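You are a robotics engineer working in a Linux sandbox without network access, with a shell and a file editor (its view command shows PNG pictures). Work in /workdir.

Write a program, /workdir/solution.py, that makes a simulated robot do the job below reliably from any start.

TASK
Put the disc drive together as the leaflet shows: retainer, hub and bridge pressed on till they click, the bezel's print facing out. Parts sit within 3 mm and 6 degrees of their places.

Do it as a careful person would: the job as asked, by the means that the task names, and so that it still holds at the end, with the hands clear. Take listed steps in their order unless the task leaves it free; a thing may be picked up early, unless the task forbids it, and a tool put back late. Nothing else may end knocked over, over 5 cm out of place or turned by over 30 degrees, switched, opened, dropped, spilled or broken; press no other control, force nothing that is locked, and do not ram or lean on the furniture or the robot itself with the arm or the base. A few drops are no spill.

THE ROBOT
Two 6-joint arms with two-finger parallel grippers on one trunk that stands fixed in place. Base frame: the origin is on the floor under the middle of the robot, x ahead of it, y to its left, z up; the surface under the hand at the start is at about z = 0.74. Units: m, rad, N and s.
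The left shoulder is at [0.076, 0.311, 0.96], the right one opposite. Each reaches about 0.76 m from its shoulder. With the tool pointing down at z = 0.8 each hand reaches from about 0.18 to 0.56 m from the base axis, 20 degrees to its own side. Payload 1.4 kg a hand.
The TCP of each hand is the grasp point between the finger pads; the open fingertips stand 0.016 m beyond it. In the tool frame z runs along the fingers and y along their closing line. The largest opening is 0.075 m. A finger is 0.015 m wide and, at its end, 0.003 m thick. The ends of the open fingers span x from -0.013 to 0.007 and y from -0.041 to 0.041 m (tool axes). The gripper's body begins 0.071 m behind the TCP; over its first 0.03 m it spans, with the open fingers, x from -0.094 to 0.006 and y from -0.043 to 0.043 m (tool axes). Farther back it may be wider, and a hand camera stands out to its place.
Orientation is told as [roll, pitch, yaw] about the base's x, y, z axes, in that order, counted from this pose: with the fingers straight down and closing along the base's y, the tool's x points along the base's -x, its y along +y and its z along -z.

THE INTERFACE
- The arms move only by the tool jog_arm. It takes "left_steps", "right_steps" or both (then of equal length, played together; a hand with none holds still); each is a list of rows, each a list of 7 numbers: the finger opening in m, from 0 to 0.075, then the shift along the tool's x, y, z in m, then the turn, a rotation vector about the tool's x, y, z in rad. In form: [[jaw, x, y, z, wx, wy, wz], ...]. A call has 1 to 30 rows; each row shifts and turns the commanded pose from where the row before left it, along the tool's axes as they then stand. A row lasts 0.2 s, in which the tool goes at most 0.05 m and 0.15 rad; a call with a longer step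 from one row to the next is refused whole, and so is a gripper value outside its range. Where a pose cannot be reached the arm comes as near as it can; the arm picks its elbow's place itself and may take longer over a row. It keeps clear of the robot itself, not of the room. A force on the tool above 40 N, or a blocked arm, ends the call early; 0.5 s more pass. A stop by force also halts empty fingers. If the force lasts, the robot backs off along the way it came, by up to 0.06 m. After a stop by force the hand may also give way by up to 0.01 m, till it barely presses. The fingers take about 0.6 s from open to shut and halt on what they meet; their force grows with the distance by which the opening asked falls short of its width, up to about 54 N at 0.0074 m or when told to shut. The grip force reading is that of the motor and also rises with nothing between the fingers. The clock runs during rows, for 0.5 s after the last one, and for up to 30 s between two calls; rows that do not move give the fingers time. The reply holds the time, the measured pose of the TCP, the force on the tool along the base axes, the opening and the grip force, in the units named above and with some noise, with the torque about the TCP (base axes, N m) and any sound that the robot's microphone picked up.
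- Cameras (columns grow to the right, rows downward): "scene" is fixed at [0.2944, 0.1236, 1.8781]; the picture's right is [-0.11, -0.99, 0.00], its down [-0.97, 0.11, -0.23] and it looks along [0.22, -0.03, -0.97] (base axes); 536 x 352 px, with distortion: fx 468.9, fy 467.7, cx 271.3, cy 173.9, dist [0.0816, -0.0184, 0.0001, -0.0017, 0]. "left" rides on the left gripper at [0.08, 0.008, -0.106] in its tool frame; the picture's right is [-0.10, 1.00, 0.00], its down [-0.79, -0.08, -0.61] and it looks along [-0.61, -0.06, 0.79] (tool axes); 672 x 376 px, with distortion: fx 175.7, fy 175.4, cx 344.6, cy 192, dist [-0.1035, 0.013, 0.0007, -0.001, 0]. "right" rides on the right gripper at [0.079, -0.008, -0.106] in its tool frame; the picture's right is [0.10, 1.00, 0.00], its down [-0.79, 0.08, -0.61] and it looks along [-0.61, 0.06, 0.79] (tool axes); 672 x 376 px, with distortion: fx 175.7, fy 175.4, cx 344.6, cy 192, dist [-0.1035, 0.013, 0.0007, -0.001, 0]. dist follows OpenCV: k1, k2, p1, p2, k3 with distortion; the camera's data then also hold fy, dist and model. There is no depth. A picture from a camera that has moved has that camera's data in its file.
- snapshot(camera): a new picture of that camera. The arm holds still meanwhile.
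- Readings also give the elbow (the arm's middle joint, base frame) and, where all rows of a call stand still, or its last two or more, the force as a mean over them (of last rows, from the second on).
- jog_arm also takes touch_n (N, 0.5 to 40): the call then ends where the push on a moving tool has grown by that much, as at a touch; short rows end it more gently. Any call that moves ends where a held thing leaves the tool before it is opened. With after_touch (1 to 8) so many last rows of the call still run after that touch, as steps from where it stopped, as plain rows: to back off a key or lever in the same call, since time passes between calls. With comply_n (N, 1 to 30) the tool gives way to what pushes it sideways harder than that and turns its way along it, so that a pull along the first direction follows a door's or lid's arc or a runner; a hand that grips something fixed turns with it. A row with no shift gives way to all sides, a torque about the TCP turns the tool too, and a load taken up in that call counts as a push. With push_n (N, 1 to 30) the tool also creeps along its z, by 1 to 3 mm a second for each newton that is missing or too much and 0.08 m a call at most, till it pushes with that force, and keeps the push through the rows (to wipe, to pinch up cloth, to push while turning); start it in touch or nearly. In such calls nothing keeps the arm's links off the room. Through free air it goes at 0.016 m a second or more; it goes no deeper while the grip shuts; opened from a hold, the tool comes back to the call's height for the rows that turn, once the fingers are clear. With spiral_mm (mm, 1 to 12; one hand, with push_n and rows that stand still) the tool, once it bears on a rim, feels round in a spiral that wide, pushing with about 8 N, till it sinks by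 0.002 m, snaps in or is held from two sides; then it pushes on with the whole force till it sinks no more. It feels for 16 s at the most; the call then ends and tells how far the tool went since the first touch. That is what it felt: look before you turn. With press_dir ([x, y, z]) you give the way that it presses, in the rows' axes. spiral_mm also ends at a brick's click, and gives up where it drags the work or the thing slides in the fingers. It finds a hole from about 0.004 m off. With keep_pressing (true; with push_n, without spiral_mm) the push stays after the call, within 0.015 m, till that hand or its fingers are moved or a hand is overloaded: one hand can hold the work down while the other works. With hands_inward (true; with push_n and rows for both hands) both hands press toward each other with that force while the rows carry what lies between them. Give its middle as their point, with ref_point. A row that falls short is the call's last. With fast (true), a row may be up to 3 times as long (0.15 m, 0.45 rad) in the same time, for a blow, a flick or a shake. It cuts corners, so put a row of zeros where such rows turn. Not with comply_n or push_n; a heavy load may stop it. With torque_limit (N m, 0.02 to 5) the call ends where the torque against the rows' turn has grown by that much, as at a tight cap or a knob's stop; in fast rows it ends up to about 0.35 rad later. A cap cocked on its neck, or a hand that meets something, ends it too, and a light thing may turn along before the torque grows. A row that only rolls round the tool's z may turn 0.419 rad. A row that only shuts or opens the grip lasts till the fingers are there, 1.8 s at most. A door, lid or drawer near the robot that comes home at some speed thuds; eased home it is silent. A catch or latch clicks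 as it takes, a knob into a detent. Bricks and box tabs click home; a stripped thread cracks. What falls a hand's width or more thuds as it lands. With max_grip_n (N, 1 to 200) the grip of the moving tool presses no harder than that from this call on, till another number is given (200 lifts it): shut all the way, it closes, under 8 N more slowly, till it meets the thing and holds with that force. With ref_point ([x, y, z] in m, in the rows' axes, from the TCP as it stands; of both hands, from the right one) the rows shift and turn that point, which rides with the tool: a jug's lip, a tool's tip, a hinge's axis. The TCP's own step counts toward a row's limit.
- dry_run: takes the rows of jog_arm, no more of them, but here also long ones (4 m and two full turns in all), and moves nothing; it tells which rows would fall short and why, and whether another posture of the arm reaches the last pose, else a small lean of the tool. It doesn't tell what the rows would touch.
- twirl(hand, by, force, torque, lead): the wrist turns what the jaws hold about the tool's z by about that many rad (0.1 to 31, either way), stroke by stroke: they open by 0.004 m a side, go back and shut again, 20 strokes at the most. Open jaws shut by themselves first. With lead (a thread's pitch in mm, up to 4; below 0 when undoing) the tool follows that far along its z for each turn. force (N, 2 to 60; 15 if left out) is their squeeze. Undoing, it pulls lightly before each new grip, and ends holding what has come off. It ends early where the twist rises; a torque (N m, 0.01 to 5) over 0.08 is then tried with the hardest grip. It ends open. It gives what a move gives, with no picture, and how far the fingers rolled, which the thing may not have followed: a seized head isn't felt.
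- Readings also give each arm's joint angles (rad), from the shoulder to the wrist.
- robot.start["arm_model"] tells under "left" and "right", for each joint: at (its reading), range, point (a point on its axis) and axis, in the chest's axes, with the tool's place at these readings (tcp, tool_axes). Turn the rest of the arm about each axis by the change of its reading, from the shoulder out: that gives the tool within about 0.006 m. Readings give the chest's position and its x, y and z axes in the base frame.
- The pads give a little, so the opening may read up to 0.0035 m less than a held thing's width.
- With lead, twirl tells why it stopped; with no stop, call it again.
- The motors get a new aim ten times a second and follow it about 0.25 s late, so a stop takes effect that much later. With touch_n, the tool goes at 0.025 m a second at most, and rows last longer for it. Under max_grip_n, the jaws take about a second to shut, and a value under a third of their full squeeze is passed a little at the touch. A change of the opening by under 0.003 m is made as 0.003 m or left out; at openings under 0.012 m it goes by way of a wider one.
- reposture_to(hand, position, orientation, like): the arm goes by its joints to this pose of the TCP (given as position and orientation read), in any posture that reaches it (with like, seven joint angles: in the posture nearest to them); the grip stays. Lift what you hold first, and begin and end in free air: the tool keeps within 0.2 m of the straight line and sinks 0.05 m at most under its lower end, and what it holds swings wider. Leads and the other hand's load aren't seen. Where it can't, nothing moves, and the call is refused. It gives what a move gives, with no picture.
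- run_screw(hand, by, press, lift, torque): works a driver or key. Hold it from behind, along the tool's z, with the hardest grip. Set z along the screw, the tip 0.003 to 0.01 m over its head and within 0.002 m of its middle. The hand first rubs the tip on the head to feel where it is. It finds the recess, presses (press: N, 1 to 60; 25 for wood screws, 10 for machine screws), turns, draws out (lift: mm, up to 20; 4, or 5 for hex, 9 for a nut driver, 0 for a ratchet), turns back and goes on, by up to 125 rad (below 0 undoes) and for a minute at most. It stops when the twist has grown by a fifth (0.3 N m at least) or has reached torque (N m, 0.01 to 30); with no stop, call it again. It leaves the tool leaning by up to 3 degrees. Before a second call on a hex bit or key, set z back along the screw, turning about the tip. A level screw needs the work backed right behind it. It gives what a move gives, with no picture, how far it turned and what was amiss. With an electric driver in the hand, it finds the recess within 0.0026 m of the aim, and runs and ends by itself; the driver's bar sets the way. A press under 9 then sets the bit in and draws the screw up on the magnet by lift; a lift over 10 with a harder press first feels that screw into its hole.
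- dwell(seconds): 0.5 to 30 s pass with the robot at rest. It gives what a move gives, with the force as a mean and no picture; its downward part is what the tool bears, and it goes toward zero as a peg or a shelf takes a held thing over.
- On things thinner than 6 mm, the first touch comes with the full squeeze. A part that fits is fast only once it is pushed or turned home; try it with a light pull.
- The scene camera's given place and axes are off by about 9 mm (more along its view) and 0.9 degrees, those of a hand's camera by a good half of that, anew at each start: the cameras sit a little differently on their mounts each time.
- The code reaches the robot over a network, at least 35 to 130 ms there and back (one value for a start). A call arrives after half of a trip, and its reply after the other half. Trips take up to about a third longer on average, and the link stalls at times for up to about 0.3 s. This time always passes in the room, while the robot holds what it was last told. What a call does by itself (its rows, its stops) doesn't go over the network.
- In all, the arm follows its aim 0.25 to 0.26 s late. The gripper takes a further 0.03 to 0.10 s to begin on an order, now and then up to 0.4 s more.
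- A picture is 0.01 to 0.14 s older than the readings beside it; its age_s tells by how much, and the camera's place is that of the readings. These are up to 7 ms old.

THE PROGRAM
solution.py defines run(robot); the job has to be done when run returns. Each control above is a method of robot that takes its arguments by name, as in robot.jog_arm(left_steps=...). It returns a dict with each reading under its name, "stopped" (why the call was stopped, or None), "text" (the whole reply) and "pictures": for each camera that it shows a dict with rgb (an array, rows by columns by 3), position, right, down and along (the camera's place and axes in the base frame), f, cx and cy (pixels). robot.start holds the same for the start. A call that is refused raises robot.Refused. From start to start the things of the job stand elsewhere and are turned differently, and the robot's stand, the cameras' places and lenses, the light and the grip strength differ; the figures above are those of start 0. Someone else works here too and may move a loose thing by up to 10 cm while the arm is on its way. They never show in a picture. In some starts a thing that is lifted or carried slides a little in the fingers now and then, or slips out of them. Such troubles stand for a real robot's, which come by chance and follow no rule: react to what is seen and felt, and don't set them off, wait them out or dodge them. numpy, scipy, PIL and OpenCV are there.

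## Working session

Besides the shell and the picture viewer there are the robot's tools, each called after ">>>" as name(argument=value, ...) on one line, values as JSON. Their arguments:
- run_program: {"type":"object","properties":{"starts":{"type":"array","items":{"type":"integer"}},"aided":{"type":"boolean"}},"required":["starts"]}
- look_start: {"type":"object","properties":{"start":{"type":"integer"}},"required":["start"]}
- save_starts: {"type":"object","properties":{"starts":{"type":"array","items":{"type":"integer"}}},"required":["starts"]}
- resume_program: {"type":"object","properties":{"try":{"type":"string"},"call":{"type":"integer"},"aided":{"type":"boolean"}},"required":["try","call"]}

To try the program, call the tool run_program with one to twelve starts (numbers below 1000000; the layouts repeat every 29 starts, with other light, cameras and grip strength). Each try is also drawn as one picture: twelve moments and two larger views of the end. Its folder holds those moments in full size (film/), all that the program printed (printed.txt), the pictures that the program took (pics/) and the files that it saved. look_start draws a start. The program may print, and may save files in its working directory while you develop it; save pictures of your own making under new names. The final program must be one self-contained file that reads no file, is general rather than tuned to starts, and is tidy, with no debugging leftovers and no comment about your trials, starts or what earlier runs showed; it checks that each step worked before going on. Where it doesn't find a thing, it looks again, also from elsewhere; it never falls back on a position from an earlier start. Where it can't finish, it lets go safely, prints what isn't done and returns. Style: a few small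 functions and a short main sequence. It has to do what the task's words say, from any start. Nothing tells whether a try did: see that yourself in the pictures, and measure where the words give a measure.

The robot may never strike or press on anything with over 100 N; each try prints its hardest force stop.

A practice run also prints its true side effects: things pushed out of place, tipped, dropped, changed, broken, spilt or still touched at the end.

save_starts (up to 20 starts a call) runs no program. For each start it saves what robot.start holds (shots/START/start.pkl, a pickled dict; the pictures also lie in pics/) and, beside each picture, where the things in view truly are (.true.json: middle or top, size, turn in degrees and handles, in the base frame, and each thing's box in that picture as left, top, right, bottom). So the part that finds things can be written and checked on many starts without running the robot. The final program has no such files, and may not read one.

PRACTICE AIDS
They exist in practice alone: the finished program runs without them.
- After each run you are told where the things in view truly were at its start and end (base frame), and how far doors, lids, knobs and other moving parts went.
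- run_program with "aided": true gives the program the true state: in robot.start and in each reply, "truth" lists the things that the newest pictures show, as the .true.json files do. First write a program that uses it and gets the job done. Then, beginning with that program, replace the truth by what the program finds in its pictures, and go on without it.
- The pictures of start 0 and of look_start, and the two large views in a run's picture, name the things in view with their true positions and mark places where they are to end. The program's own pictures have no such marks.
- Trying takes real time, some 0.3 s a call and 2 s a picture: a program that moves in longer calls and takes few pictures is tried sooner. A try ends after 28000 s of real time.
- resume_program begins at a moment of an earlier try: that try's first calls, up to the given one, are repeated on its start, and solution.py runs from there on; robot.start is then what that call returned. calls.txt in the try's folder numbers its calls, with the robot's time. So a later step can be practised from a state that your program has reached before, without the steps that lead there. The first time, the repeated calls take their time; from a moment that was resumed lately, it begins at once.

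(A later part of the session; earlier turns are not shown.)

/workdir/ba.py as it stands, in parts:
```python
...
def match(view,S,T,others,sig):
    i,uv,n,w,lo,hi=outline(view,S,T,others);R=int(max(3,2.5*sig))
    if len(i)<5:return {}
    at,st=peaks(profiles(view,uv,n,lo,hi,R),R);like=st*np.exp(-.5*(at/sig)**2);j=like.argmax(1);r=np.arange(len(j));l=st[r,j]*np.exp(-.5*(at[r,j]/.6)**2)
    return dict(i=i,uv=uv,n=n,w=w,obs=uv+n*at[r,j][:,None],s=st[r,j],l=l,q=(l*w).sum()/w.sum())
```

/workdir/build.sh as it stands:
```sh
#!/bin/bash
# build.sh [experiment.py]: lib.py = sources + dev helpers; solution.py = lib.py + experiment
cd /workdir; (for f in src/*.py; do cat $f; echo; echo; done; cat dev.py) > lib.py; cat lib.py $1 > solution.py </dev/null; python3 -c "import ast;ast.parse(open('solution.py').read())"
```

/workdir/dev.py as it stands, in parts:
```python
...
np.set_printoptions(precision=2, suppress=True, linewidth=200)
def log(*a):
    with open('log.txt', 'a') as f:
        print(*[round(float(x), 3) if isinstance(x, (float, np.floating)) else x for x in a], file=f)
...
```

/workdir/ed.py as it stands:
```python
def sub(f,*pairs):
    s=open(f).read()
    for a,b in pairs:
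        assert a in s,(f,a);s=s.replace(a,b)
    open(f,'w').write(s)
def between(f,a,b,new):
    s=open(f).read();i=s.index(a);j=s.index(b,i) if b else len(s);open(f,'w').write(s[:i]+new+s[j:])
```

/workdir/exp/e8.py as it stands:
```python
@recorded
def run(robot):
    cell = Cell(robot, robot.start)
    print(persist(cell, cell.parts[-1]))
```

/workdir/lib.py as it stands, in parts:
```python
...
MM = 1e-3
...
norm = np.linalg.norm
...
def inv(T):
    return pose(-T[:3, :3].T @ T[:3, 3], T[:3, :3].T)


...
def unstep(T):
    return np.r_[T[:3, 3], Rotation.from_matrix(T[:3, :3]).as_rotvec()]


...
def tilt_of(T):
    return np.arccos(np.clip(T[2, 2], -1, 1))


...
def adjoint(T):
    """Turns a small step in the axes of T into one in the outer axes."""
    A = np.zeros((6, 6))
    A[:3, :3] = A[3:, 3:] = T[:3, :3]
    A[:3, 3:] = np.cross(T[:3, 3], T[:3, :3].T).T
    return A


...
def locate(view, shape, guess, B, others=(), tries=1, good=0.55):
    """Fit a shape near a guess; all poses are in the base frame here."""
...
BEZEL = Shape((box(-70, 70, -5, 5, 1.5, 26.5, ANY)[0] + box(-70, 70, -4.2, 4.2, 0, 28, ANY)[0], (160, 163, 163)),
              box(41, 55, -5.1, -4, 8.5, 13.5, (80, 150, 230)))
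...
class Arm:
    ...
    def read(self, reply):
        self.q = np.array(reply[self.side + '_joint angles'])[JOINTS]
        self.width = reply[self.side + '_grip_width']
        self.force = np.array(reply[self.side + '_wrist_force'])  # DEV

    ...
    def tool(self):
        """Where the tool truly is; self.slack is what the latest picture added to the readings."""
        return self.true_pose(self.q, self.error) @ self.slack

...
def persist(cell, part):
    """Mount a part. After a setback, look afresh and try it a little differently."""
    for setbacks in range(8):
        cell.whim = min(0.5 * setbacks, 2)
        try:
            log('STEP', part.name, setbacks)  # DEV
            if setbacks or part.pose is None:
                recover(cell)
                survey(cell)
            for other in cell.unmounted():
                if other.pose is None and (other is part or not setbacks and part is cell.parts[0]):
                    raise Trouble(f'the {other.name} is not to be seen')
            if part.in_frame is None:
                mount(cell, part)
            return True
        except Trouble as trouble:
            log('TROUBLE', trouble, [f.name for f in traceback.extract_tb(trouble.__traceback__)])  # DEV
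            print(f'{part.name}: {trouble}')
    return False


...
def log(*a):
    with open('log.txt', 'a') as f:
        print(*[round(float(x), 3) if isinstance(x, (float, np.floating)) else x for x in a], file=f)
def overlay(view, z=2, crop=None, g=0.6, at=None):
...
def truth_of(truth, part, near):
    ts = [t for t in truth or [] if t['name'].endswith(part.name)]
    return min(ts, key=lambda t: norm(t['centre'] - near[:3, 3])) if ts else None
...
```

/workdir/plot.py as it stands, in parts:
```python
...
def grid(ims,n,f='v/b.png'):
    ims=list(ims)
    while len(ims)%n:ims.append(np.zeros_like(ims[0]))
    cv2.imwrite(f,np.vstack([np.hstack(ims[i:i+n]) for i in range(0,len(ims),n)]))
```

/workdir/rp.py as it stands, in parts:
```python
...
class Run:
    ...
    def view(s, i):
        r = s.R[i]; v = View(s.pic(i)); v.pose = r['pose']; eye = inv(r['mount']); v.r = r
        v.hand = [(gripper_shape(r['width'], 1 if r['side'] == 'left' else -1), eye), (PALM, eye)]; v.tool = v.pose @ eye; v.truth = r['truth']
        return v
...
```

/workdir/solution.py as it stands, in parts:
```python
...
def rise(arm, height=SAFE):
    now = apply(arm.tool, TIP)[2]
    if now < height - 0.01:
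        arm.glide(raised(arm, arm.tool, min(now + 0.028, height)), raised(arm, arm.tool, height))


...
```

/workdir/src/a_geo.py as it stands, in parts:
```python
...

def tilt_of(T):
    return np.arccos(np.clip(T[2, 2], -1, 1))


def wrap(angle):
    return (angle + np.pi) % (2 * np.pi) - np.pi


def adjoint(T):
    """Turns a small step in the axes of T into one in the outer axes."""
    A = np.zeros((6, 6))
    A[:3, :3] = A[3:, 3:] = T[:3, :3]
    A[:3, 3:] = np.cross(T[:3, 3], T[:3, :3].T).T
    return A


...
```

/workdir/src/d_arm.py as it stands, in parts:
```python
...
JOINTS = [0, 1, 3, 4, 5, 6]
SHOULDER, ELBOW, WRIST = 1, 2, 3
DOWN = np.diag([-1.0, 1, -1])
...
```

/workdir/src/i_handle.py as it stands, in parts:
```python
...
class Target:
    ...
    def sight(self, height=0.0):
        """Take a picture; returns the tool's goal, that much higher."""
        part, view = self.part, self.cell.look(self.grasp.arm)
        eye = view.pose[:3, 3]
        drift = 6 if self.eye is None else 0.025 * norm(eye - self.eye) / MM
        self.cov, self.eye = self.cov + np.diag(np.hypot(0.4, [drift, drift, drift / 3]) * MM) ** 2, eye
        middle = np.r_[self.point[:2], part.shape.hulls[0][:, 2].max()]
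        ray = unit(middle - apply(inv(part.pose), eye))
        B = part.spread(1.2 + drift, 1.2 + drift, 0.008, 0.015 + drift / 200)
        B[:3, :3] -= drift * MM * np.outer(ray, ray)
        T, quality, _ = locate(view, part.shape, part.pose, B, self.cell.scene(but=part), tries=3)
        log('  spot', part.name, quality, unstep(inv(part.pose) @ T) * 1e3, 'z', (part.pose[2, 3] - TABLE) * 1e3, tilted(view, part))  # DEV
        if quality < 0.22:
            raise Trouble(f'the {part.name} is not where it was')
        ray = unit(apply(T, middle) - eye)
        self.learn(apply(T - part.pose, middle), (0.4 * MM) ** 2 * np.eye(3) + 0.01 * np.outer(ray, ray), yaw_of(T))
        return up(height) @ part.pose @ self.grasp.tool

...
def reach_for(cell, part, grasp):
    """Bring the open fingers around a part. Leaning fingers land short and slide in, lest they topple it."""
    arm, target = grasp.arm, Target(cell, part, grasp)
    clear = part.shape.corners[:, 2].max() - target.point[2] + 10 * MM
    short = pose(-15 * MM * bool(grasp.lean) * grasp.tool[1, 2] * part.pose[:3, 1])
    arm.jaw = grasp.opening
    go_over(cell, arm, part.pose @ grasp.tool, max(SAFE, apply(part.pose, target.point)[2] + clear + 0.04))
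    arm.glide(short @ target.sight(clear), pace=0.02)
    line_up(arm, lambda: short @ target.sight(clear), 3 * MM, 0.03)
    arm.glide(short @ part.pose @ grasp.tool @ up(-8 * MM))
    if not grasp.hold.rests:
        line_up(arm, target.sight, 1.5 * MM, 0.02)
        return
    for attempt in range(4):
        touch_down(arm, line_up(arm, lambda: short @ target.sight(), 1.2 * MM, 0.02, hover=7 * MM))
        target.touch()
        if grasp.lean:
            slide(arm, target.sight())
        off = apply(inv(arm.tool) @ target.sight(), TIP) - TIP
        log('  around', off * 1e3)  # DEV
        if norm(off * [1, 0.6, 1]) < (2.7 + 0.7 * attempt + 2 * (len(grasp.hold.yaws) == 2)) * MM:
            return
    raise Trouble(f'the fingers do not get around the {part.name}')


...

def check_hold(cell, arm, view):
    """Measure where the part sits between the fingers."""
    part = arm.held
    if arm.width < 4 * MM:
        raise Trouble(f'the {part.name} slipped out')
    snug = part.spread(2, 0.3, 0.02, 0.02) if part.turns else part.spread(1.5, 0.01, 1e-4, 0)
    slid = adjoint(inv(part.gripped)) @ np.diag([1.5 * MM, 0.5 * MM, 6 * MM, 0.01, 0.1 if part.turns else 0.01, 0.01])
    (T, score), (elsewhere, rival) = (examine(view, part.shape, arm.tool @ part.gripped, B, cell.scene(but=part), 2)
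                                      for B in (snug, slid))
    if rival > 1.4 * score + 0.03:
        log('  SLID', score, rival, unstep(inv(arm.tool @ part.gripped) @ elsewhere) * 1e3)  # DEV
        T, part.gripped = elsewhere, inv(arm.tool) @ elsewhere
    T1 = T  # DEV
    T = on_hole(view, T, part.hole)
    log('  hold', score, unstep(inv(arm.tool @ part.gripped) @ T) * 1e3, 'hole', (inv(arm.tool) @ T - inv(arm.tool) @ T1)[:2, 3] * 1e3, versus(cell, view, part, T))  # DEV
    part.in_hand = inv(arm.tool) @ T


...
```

View /workdir/v/b.png

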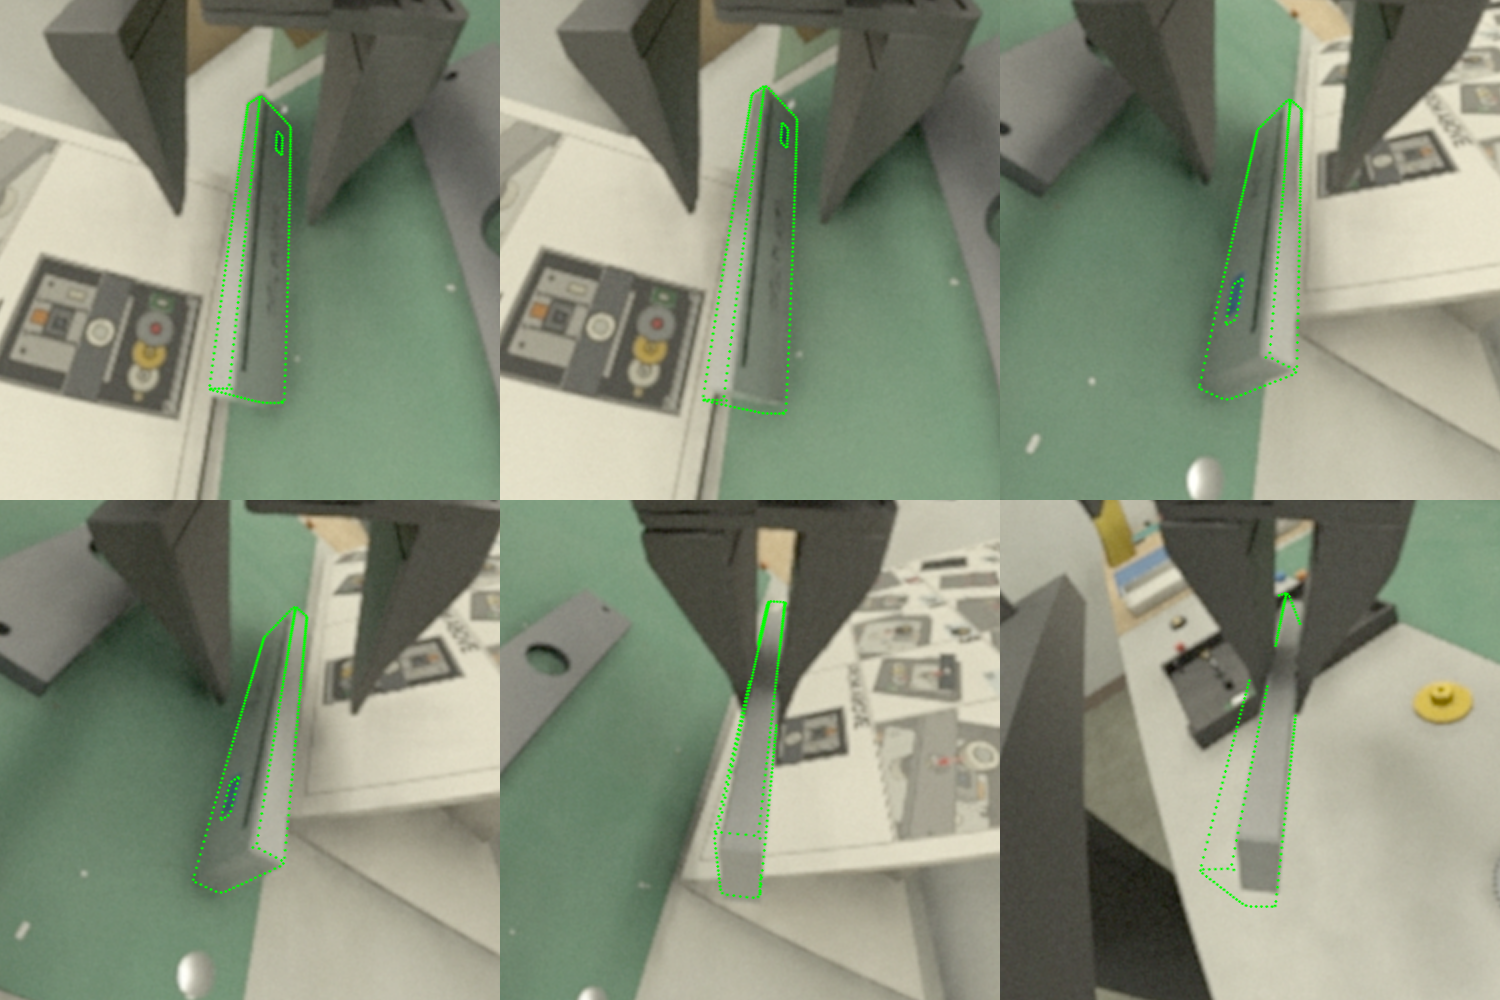

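```bash
cd /workdir && grep -h " spot " runs/01[6-9]*/log.txt runs/02*/log.txt | sed -E 's/^ +spot ([a-z ]+) ([0-9.]+) .*/\2 \1/' | sort -n | awk '$1<0.26' | tr '\n' ';'; echo
cat > t.py <<'E'
from rp import *
import re,sys
ims=[]
for d in sorted(glob.glob('runs/023_*')):
    L=open(d+'/log.txt').read().split('\n');r=Run(d[5:])
    for j,l in enumerate(L):
        if 'leaning' in l:
            i=int(L[j-1].split()[1]);v=r.view(i);g=v.r['parts'][13][2]
            B=adjoint(inv(g))@np.diag([2*MM,0.5*MM,5*MM,0.01,0.08,0.01])
            for tries in 2,6:
                T,q,_=locate(v,BEZEL,v.tool@g,B,tries=tries)
                print(d,i,v.r['width'],round(q,2),unstep(inv(v.tool@g)@T)*1e3, np.degrees(tilt_of(T)),np.degrees(tilt_of(v.tool@g)),[t['tilt'] for t in v.truth if 'bezel' in t['name']])
            v.shown=v.shown[-1:]
            ims.append(overlay(v,2,(400,500)))
grid(ims,3)
E
python3 t.py
```

```text
0.0 bezel;0.0 grey gear;0.0 grey gear;0.0 grey gear;0.0 grey gear;0.0 grey gear;0.0 grey gear;0.0 retainer;0.0 retainer;0.0 retainer;0.0 retainer;0.0 retainer;0.0 retainer;0.0 retainer;0.001 blue damper;0.01 blue damper;0.011 yellow gear;0.012 orange damper;0.024 retainer;0.028 white gear;0.04 hub;0.044 hub;0.052 orange damper;0.068 deck;0.076 grey gear;0.081 bezel;0.085 bezel;0.092 bridge;0.097 blue damper;0.105 frame;0.107 grey gear;0.118 bezel;0.121 bezel;0.122 bezel;0.143 frame;0.148 bezel;0.155 bezel;0.157 bezel;0.161 bezel;0.167 frame;0.168 deck;0.168 frame;0.172 bezel;0.172 blue damper;0.182 bezel;0.185 bezel;0.186 bezel;0.188 bezel;0.191 bridge;0.195 bezel;0.196 bezel;0.2 bezel;0.208 bezel;0.21 bezel;0.214 bezel;0.216 bezel;0.216 bezel;0.217 bezel;0.217 bezel;0.217 bezel;0.217 clamp;0.219 bezel;0.222 bezel;0.223 bezel;0.223 retainer;0.224 retainer;0.225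 bezel;0.225 bezel;0.225 bezel;0.226 orange damper;0.227 bezel;0.227 retainer;0.228 bezel;0.23 blue damper;0.231 blue damper;0.232 blue damper;0.232 bridge;0.233 blue damper;0.234 blue damper;0.235 bezel;0.236 bridge;0.237 blue damper;0.238 blue damper;0.238 blue damper;0.239 bezel;0.239 bezel;0.239 blue damper;0.24 blue damper;0.24 clamp;0.241 bezel;0.241 clamp;0.241 deck;0.242 bezel;0.242 clamp;0.243 blue damper;0.243 bridge;0.243 bridge;0.243 clamp;0.243 deck;0.244 bezel;0.244 bezel;0.244 blue damper;0.244 blue damper;0.244 clamp;0.244 clamp;0.244 frame;0.245 bezel;0.245 bezel;0.245 clamp;0.245 retainer;0.245 white gear;0.247 blue damper;0.248 bezel;0.248 blue damper;0.249 bezel;0.249 deck;0.25 bezel;0.25 blue damper;0.251 bezel;0.251 blue damper;0.251 blue damper;0.251 clamp;0.251 clamp;0.252 blue damper;0.252 clamp;0.253 blue damper;0.253 blue damper;0.253 blue damper;0.253 blue damper;0.254 bezel;0.254 bezel;0.254 clamp;0.255 bezel;0.255 bezel;0.255 clamp;0.256 bezel;0.257 bezel;0.257 bezel;0.257 bezel;0.257 clamp;0.258 bezel;0.258 bezel;0.258 bezel;0.258 blue damper;0.259 bezel;0.259 bezel;0.259 bezel;0.259 clamp;0.259 clamp;
runs/023_start238 42 0.0094 0.42 [  0.45   0.16  -4.   -33.11   9.1    1.05] 44.62464433994966 46.5215360930792 [46]
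runs/023_start238 42 0.0094 0.42 [  0.47   0.17  -3.9  -33.04   9.34   1.11] 44.628187311284854 46.5215360930792 [46]
runs/023_start249 52 0.009 0.35 [   8.31   -0.77   12.18    6.66 -319.9    -8.79] 49.918490369460386 47.371467371028444 [49]
runs/023_start249 52 0.009 0.37 [   7.86   -0.59   20.75   14.63 -422.22   -9.04] 51.4546042695796 47.371467371028444 [49]
runs/023_start257 38 0.0093 0.48 [  0.97   0.39  -3.72  19.58 -39.38   3.24] 42.31270599907963 41.15367028916852 [41]
runs/023_start257 38 0.0093 0.52 [ 0.85  0.69 -6.17 19.04 28.28 11.15] 42.27242143952001 41.15367028916852 [41]
runs/023_start258 48 0.0094 0.46 [ -1.23  -1.17  -1.09 -23.96  16.82  -0.  ] 32.111140010666475 33.484976044417955 [33]
runs/023_start258 48 0.0094 0.46 [ -1.23  -1.17  -1.09 -23.96  16.82  -0.  ] 32.111140010666475 33.484976044417955 [33]
runs/023_start267 44 0.0092 0.49 [ -1.65   0.33 -10.67 -12.85  68.21  -3.43] 46.77661369485975 47.40574368322389 [46]
runs/023_start267 44 0.0092 0.51 [ -2.8    0.53  -8.64 -10.78 111.84  -6.46] 47.10275987944286 47.40574368322389 [46]
runs/023_start286 65 0.0092 0.44 [ -1.     0.03  -1.58 -19.89  54.58   0.02] 38.687441168567155 39.722033355677226 [39]
runs/023_start286 65 0.0092 0.44 [ -1.     0.03  -1.58 -19.89  54.58   0.02] 38.687441168567155 39.722033355677226 [39]
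```

View /workdir/v/b.png

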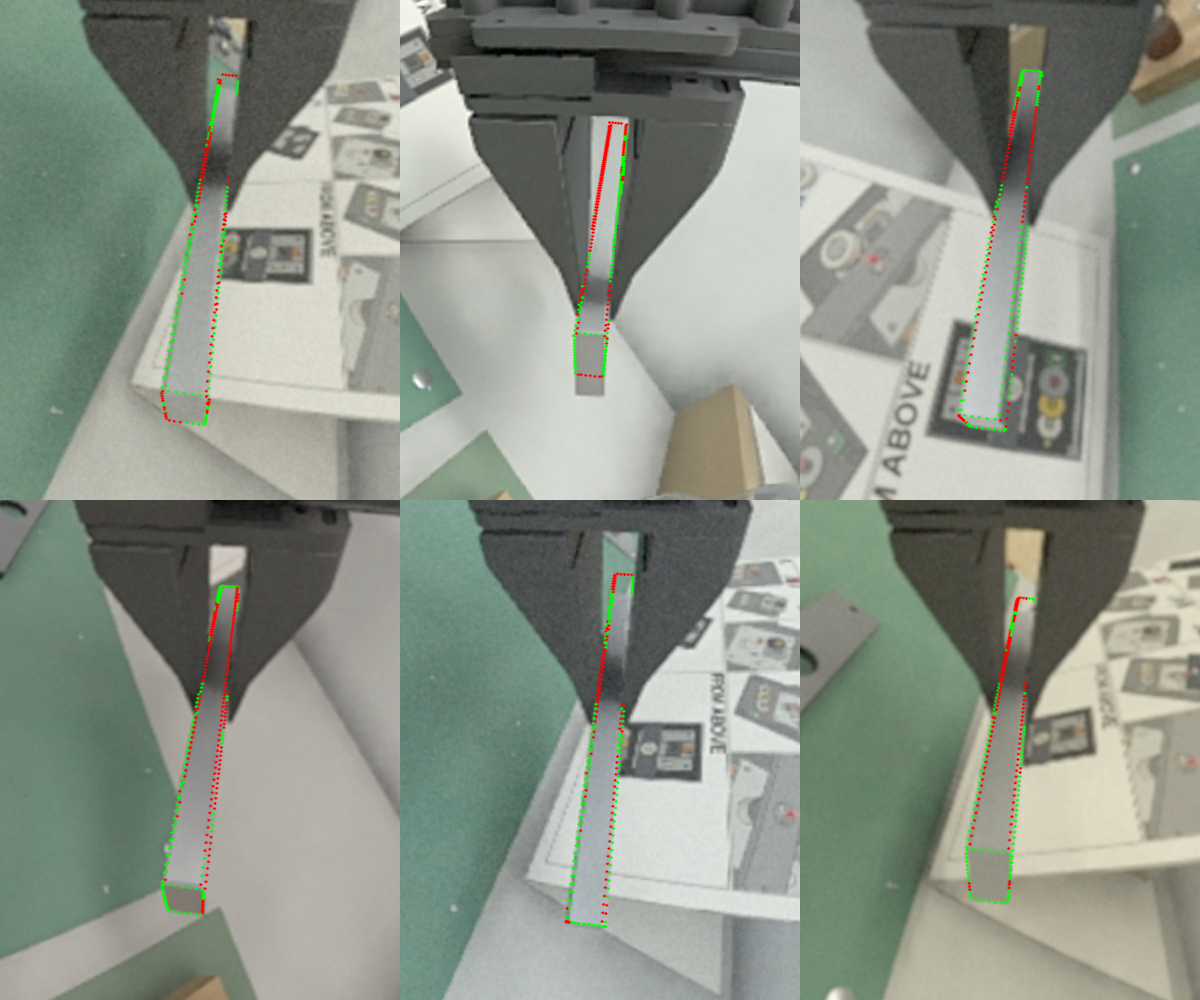

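```bash
cd /workdir && cat > t.py <<'E'
from rp import *
import re,sys
rows=[]
for d in sorted(glob.glob('runs/01[89]_*')+glob.glob('runs/02[1-3]_*')):
    if not os.path.exists(d+'/rec.pkl'):continue
    L=open(d+'/log.txt').read().split('\n');r=Run(d[5:]);first=True
    for j,l in enumerate(L):
        if l.startswith(('SHIFT','PART')):first=True
        m=re.match(r' +spot ([a-z ]+) ([0-9.]+)',l)
        if m:
            i=int(L[j-1].split()[1]);x=r.R[i];q=float(m[2])
            tool=x['pose']@inv(x['mount'])
            k=min([k for k,p in enumerate(r.parts) if p.name==m[1] and x['parts'][k][0] is not None],key=lambda k:norm((x['parts'][k][0]-tool)[:2,3]))
            T=x['parts'][k][0];t=truth_of(x['truth'],r.parts[k],T)
            e=norm(t['centre'][:2]-T[:2,3])*1e3 if t else -1
            if q<0.23 or e>20 or (t and t['tilt']>30): rows.append((m[1],q,d[5:],i,first,round(e),t and t['tilt']))
            first=False
for name in sorted({r[0] for r in rows}):
    print(name,'; '.join(f"{r[1]:.2f} {r[2][1:3]}/{r[2][9:]}:{r[3]}{'F' if r[4] else ''} e{r[5]} t{r[6]}" for r in sorted(rows) if r[0]==name and (r[6] or 0)<30))
print('lying',np.sort([r[1] for r in rows if (r[6] or 0)>30]))
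E
python3 t.py
```

```text
bezel 0.19 18/136:293 e621 t0; 0.22 23/286:42 e0 t0; 0.24 18/136:255 e898 t0; 0.25 18/136:253 e898 t0; 0.26 18/136:252 e898 t0; 0.27 18/136:256 e898 t0; 0.27 18/136:254 e898 t0; 0.28 18/136:292F e630 t0; 0.30 18/136:251 e896 t0; 0.32 18/136:250 e895 t0; 0.37 18/136:249 e894 t0; 0.42 18/136:248F e892 t0
blue damper 0.00 18/127:43 e55 t0; 0.01 21/223:13 e85 t0; 0.10 18/120:61 e11 t0
deck 0.07 21/228:260 e49 t0; 0.17 21/223:262 e19 t0
frame 0.10 23/238:18F e50 t0; 0.14 22/286:26F e52 t0; 0.17 18/136:269F e49 t0; 0.17 18/136:281 e163 t0; 0.24 18/136:280F e163 t0
grey gear 0.08 21/203:19 e52 t0
hub 0.04 21/221:27 e70 t0; 0.04 18/117:306 e90 t0
orange damper 0.05 21/216:13 e20 t0
yellow gear 0.01 21/217:137 e85 t0
lying [0.   0.2  0.21 0.22 0.23 0.24 0.24 0.24 0.24 0.25 0.25 0.25 0.26 0.26 0.26 0.26 0.26 0.26 0.26 0.26 0.26 0.26 0.27 0.27 0.27 0.27 0.27 0.27 0.27 0.27 0.27 0.27 0.27 0.27 0.28 0.28 0.28 0.28 0.28
 0.29 0.29 0.29 0.29 0.29 0.29 0.3  0.3  0.3  0.3  0.31 0.31 0.31 0.31 0.31 0.31 0.32 0.32 0.32 0.32 0.33 0.33 0.33 0.33 0.33 0.33 0.33 0.34 0.34 0.35 0.35 0.35 0.36 0.36 0.36 0.36 0.36 0.36 0.37
 0.37 0.38 0.38 0.38 0.38 0.38 0.38 0.39 0.39 0.39 0.39 0.4  0.4  0.4  0.41 0.41 0.41 0.47 0.47 0.48 0.49 0.55 0.56 0.57 0.58 0.58 0.6  0.65 0.81 0.81 0.82]
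```

```bash
cd /workdir && python3 - <<'E'
import ed,glob
ed.between('src/i_handle.py',"    if grasp.lean:\n        rise(arm)\n        T = locate","\n\ndef check_hold","")
ed.sub('src/i_handle.py',("quality < 0.22","quality < 0.19"))
for r in '017','018','021':print(r,sorted(int(d.split('start')[1])%29 for d in glob.glob(f'runs/{r}_*')))
E
sed -n '/^def take/,/^def check_hold/p' src/i_handle.py
cat > final.py <<'E'
"""final.py: solution.py = sources without DEV lines"""
import glob,ast,builtins,symtable
s='\n\n\n'.join(open(f).read().strip('\n') for f in sorted(glob.glob('src/*.py')))+'\n'
s=''.join(l for l in s.splitlines(True) if not l.rstrip().endswith('# DEV'))
while '\n\n\n\n' in s:s=s.replace('\n\n\n\n','\n\n\n')
top=symtable.symtable(s,'s','exec');known={x.get_name() for x in top.get_symbols() if x.is_assigned() or x.is_imported()}|set(dir(builtins));used=set()
def walk(t):
    for x in t.get_symbols():
        if x.is_global() and x.is_referenced():
            used.add(x.get_name())
            if x.get_name() not in known:print('UNDEFINED',x.get_name(),'in',t.get_name())
        if t.get_type()=='function' and x.is_local() and not x.is_referenced() and x.get_name() not in('_','self','.0') and not any(x.get_name() in c.get_identifiers() for c in t.get_children()):print('unused',x.get_name(),'in',t.get_name())
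    for c in t.get_children():walk(c)
walk(top);print('unused globals',known-used-set(dir(builtins)))
open('solution.py','w').write(s);print(s.count('\n'),'lines; longest',max(map(len,s.split('\n'))))
E
python3 final.py
```

```text
017 [0, 1, 2, 3, 4, 5, 6, 8, 9, 10]
018 [1, 4, 5, 6, 8, 9, 11, 12, 14, 20]
021 [0, 7, 13, 14, 17, 18, 20, 22, 23, 25, 26, 27]
def take(cell, part, grasp):
    """Grip a part. Leaning fingers stay down on the table while they close and tip the part between them."""
    arm = grasp.arm
    reach_for(cell, part, grasp)
    tool = arm.tool
    if grasp.lean:
        sink(arm, grasp.opening / 2 * abs(np.sin(grasp.lean)))
    arm.grip(0, strained=bool(grasp.lean), max_grip_n=45 if part.turns or part.clicks else 25)
    part.gripped = part.in_hand = squared(inv(arm.tool if grasp.lean else tool) @ part.pose, grasp)
    log('  gripped', arm.width * 1e3, grasp.hold.width, 'at', part.in_hand[:3, 3] * 1e3, (apply(arm.tool - tool, TIP)) * 1e3)  # DEV
    if not -4 < arm.width / MM - grasp.hold.width < 3 + 15 * abs(grasp.lean):
        raise Trouble('the fingers missed the ' + part.name)
    arm.held = part


def check_hold(cell, arm, view):
unused ok in outline
unused x in lathe
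unused y in lathe
unused k in deck_shape
unused y0 in gripper_shape
unused y1 in gripper_shape
unused z in gripper_shape
unused still in glide
unused least in patches
unused things in __init__
unused taken in __init__
unused quality in __init__
unused but in scene
unused expect in track
unused relief in seating_costs
unused floor in seating_costs
unused opening in seating_costs
unused relief in best_place
unused places in plan_shift
unused costs in plan_shift
unused relief in plan_shift
unused hand in in_the_way
unused aim in sink
unused things in candidates
unused guess in find_parts
unused globals {'wrap', 'WRIST', 'tilt_of', 'run'}
1485 lines; longest 125
```

```bash
cd /workdir && grep -n "wrap\|WRIST" src/*.py dev.py *.py exp/e8.py | grep -v "^lib\|^solution" | head; python3 - <<'E'
import ed
ed.between('src/a_geo.py',"def tilt_of","def adjoint","")
ed.sub('src/d_arm.py',("SHOULDER, ELBOW, WRIST = 1, 2, 3","SHOULDER, ELBOW = 1, 2"))
ed.sub('dev.py',("def log(*a):","def tilt_of(T):\n    return np.arccos(np.clip(T[2, 2], -1, 1))\ndef wrap(angle):\n    return (angle + np.pi) % (2 * np.pi) - np.pi\ndef log(*a):"))
E
./build.sh && sed -i 's/for setbacks in range(8)/for setbacks in range(5)/' solution.py; cp -r src old/src8
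```

```text
src/a_geo.py:68:def wrap(angle):
src/d_arm.py:4:SHOULDER, ELBOW, WRIST = 1, 2, 3
an3.py:18:        line.append(f"{p.name[:3]} {getattr(p,'score',0)*100:.0f}:{d:.0f}"+(f",{np.degrees(wrap(yaw_of(p.pose)-np.radians(t['yaw']))):.0f}" if p.turns else '')+('!!!' if d>15 else ''))
```

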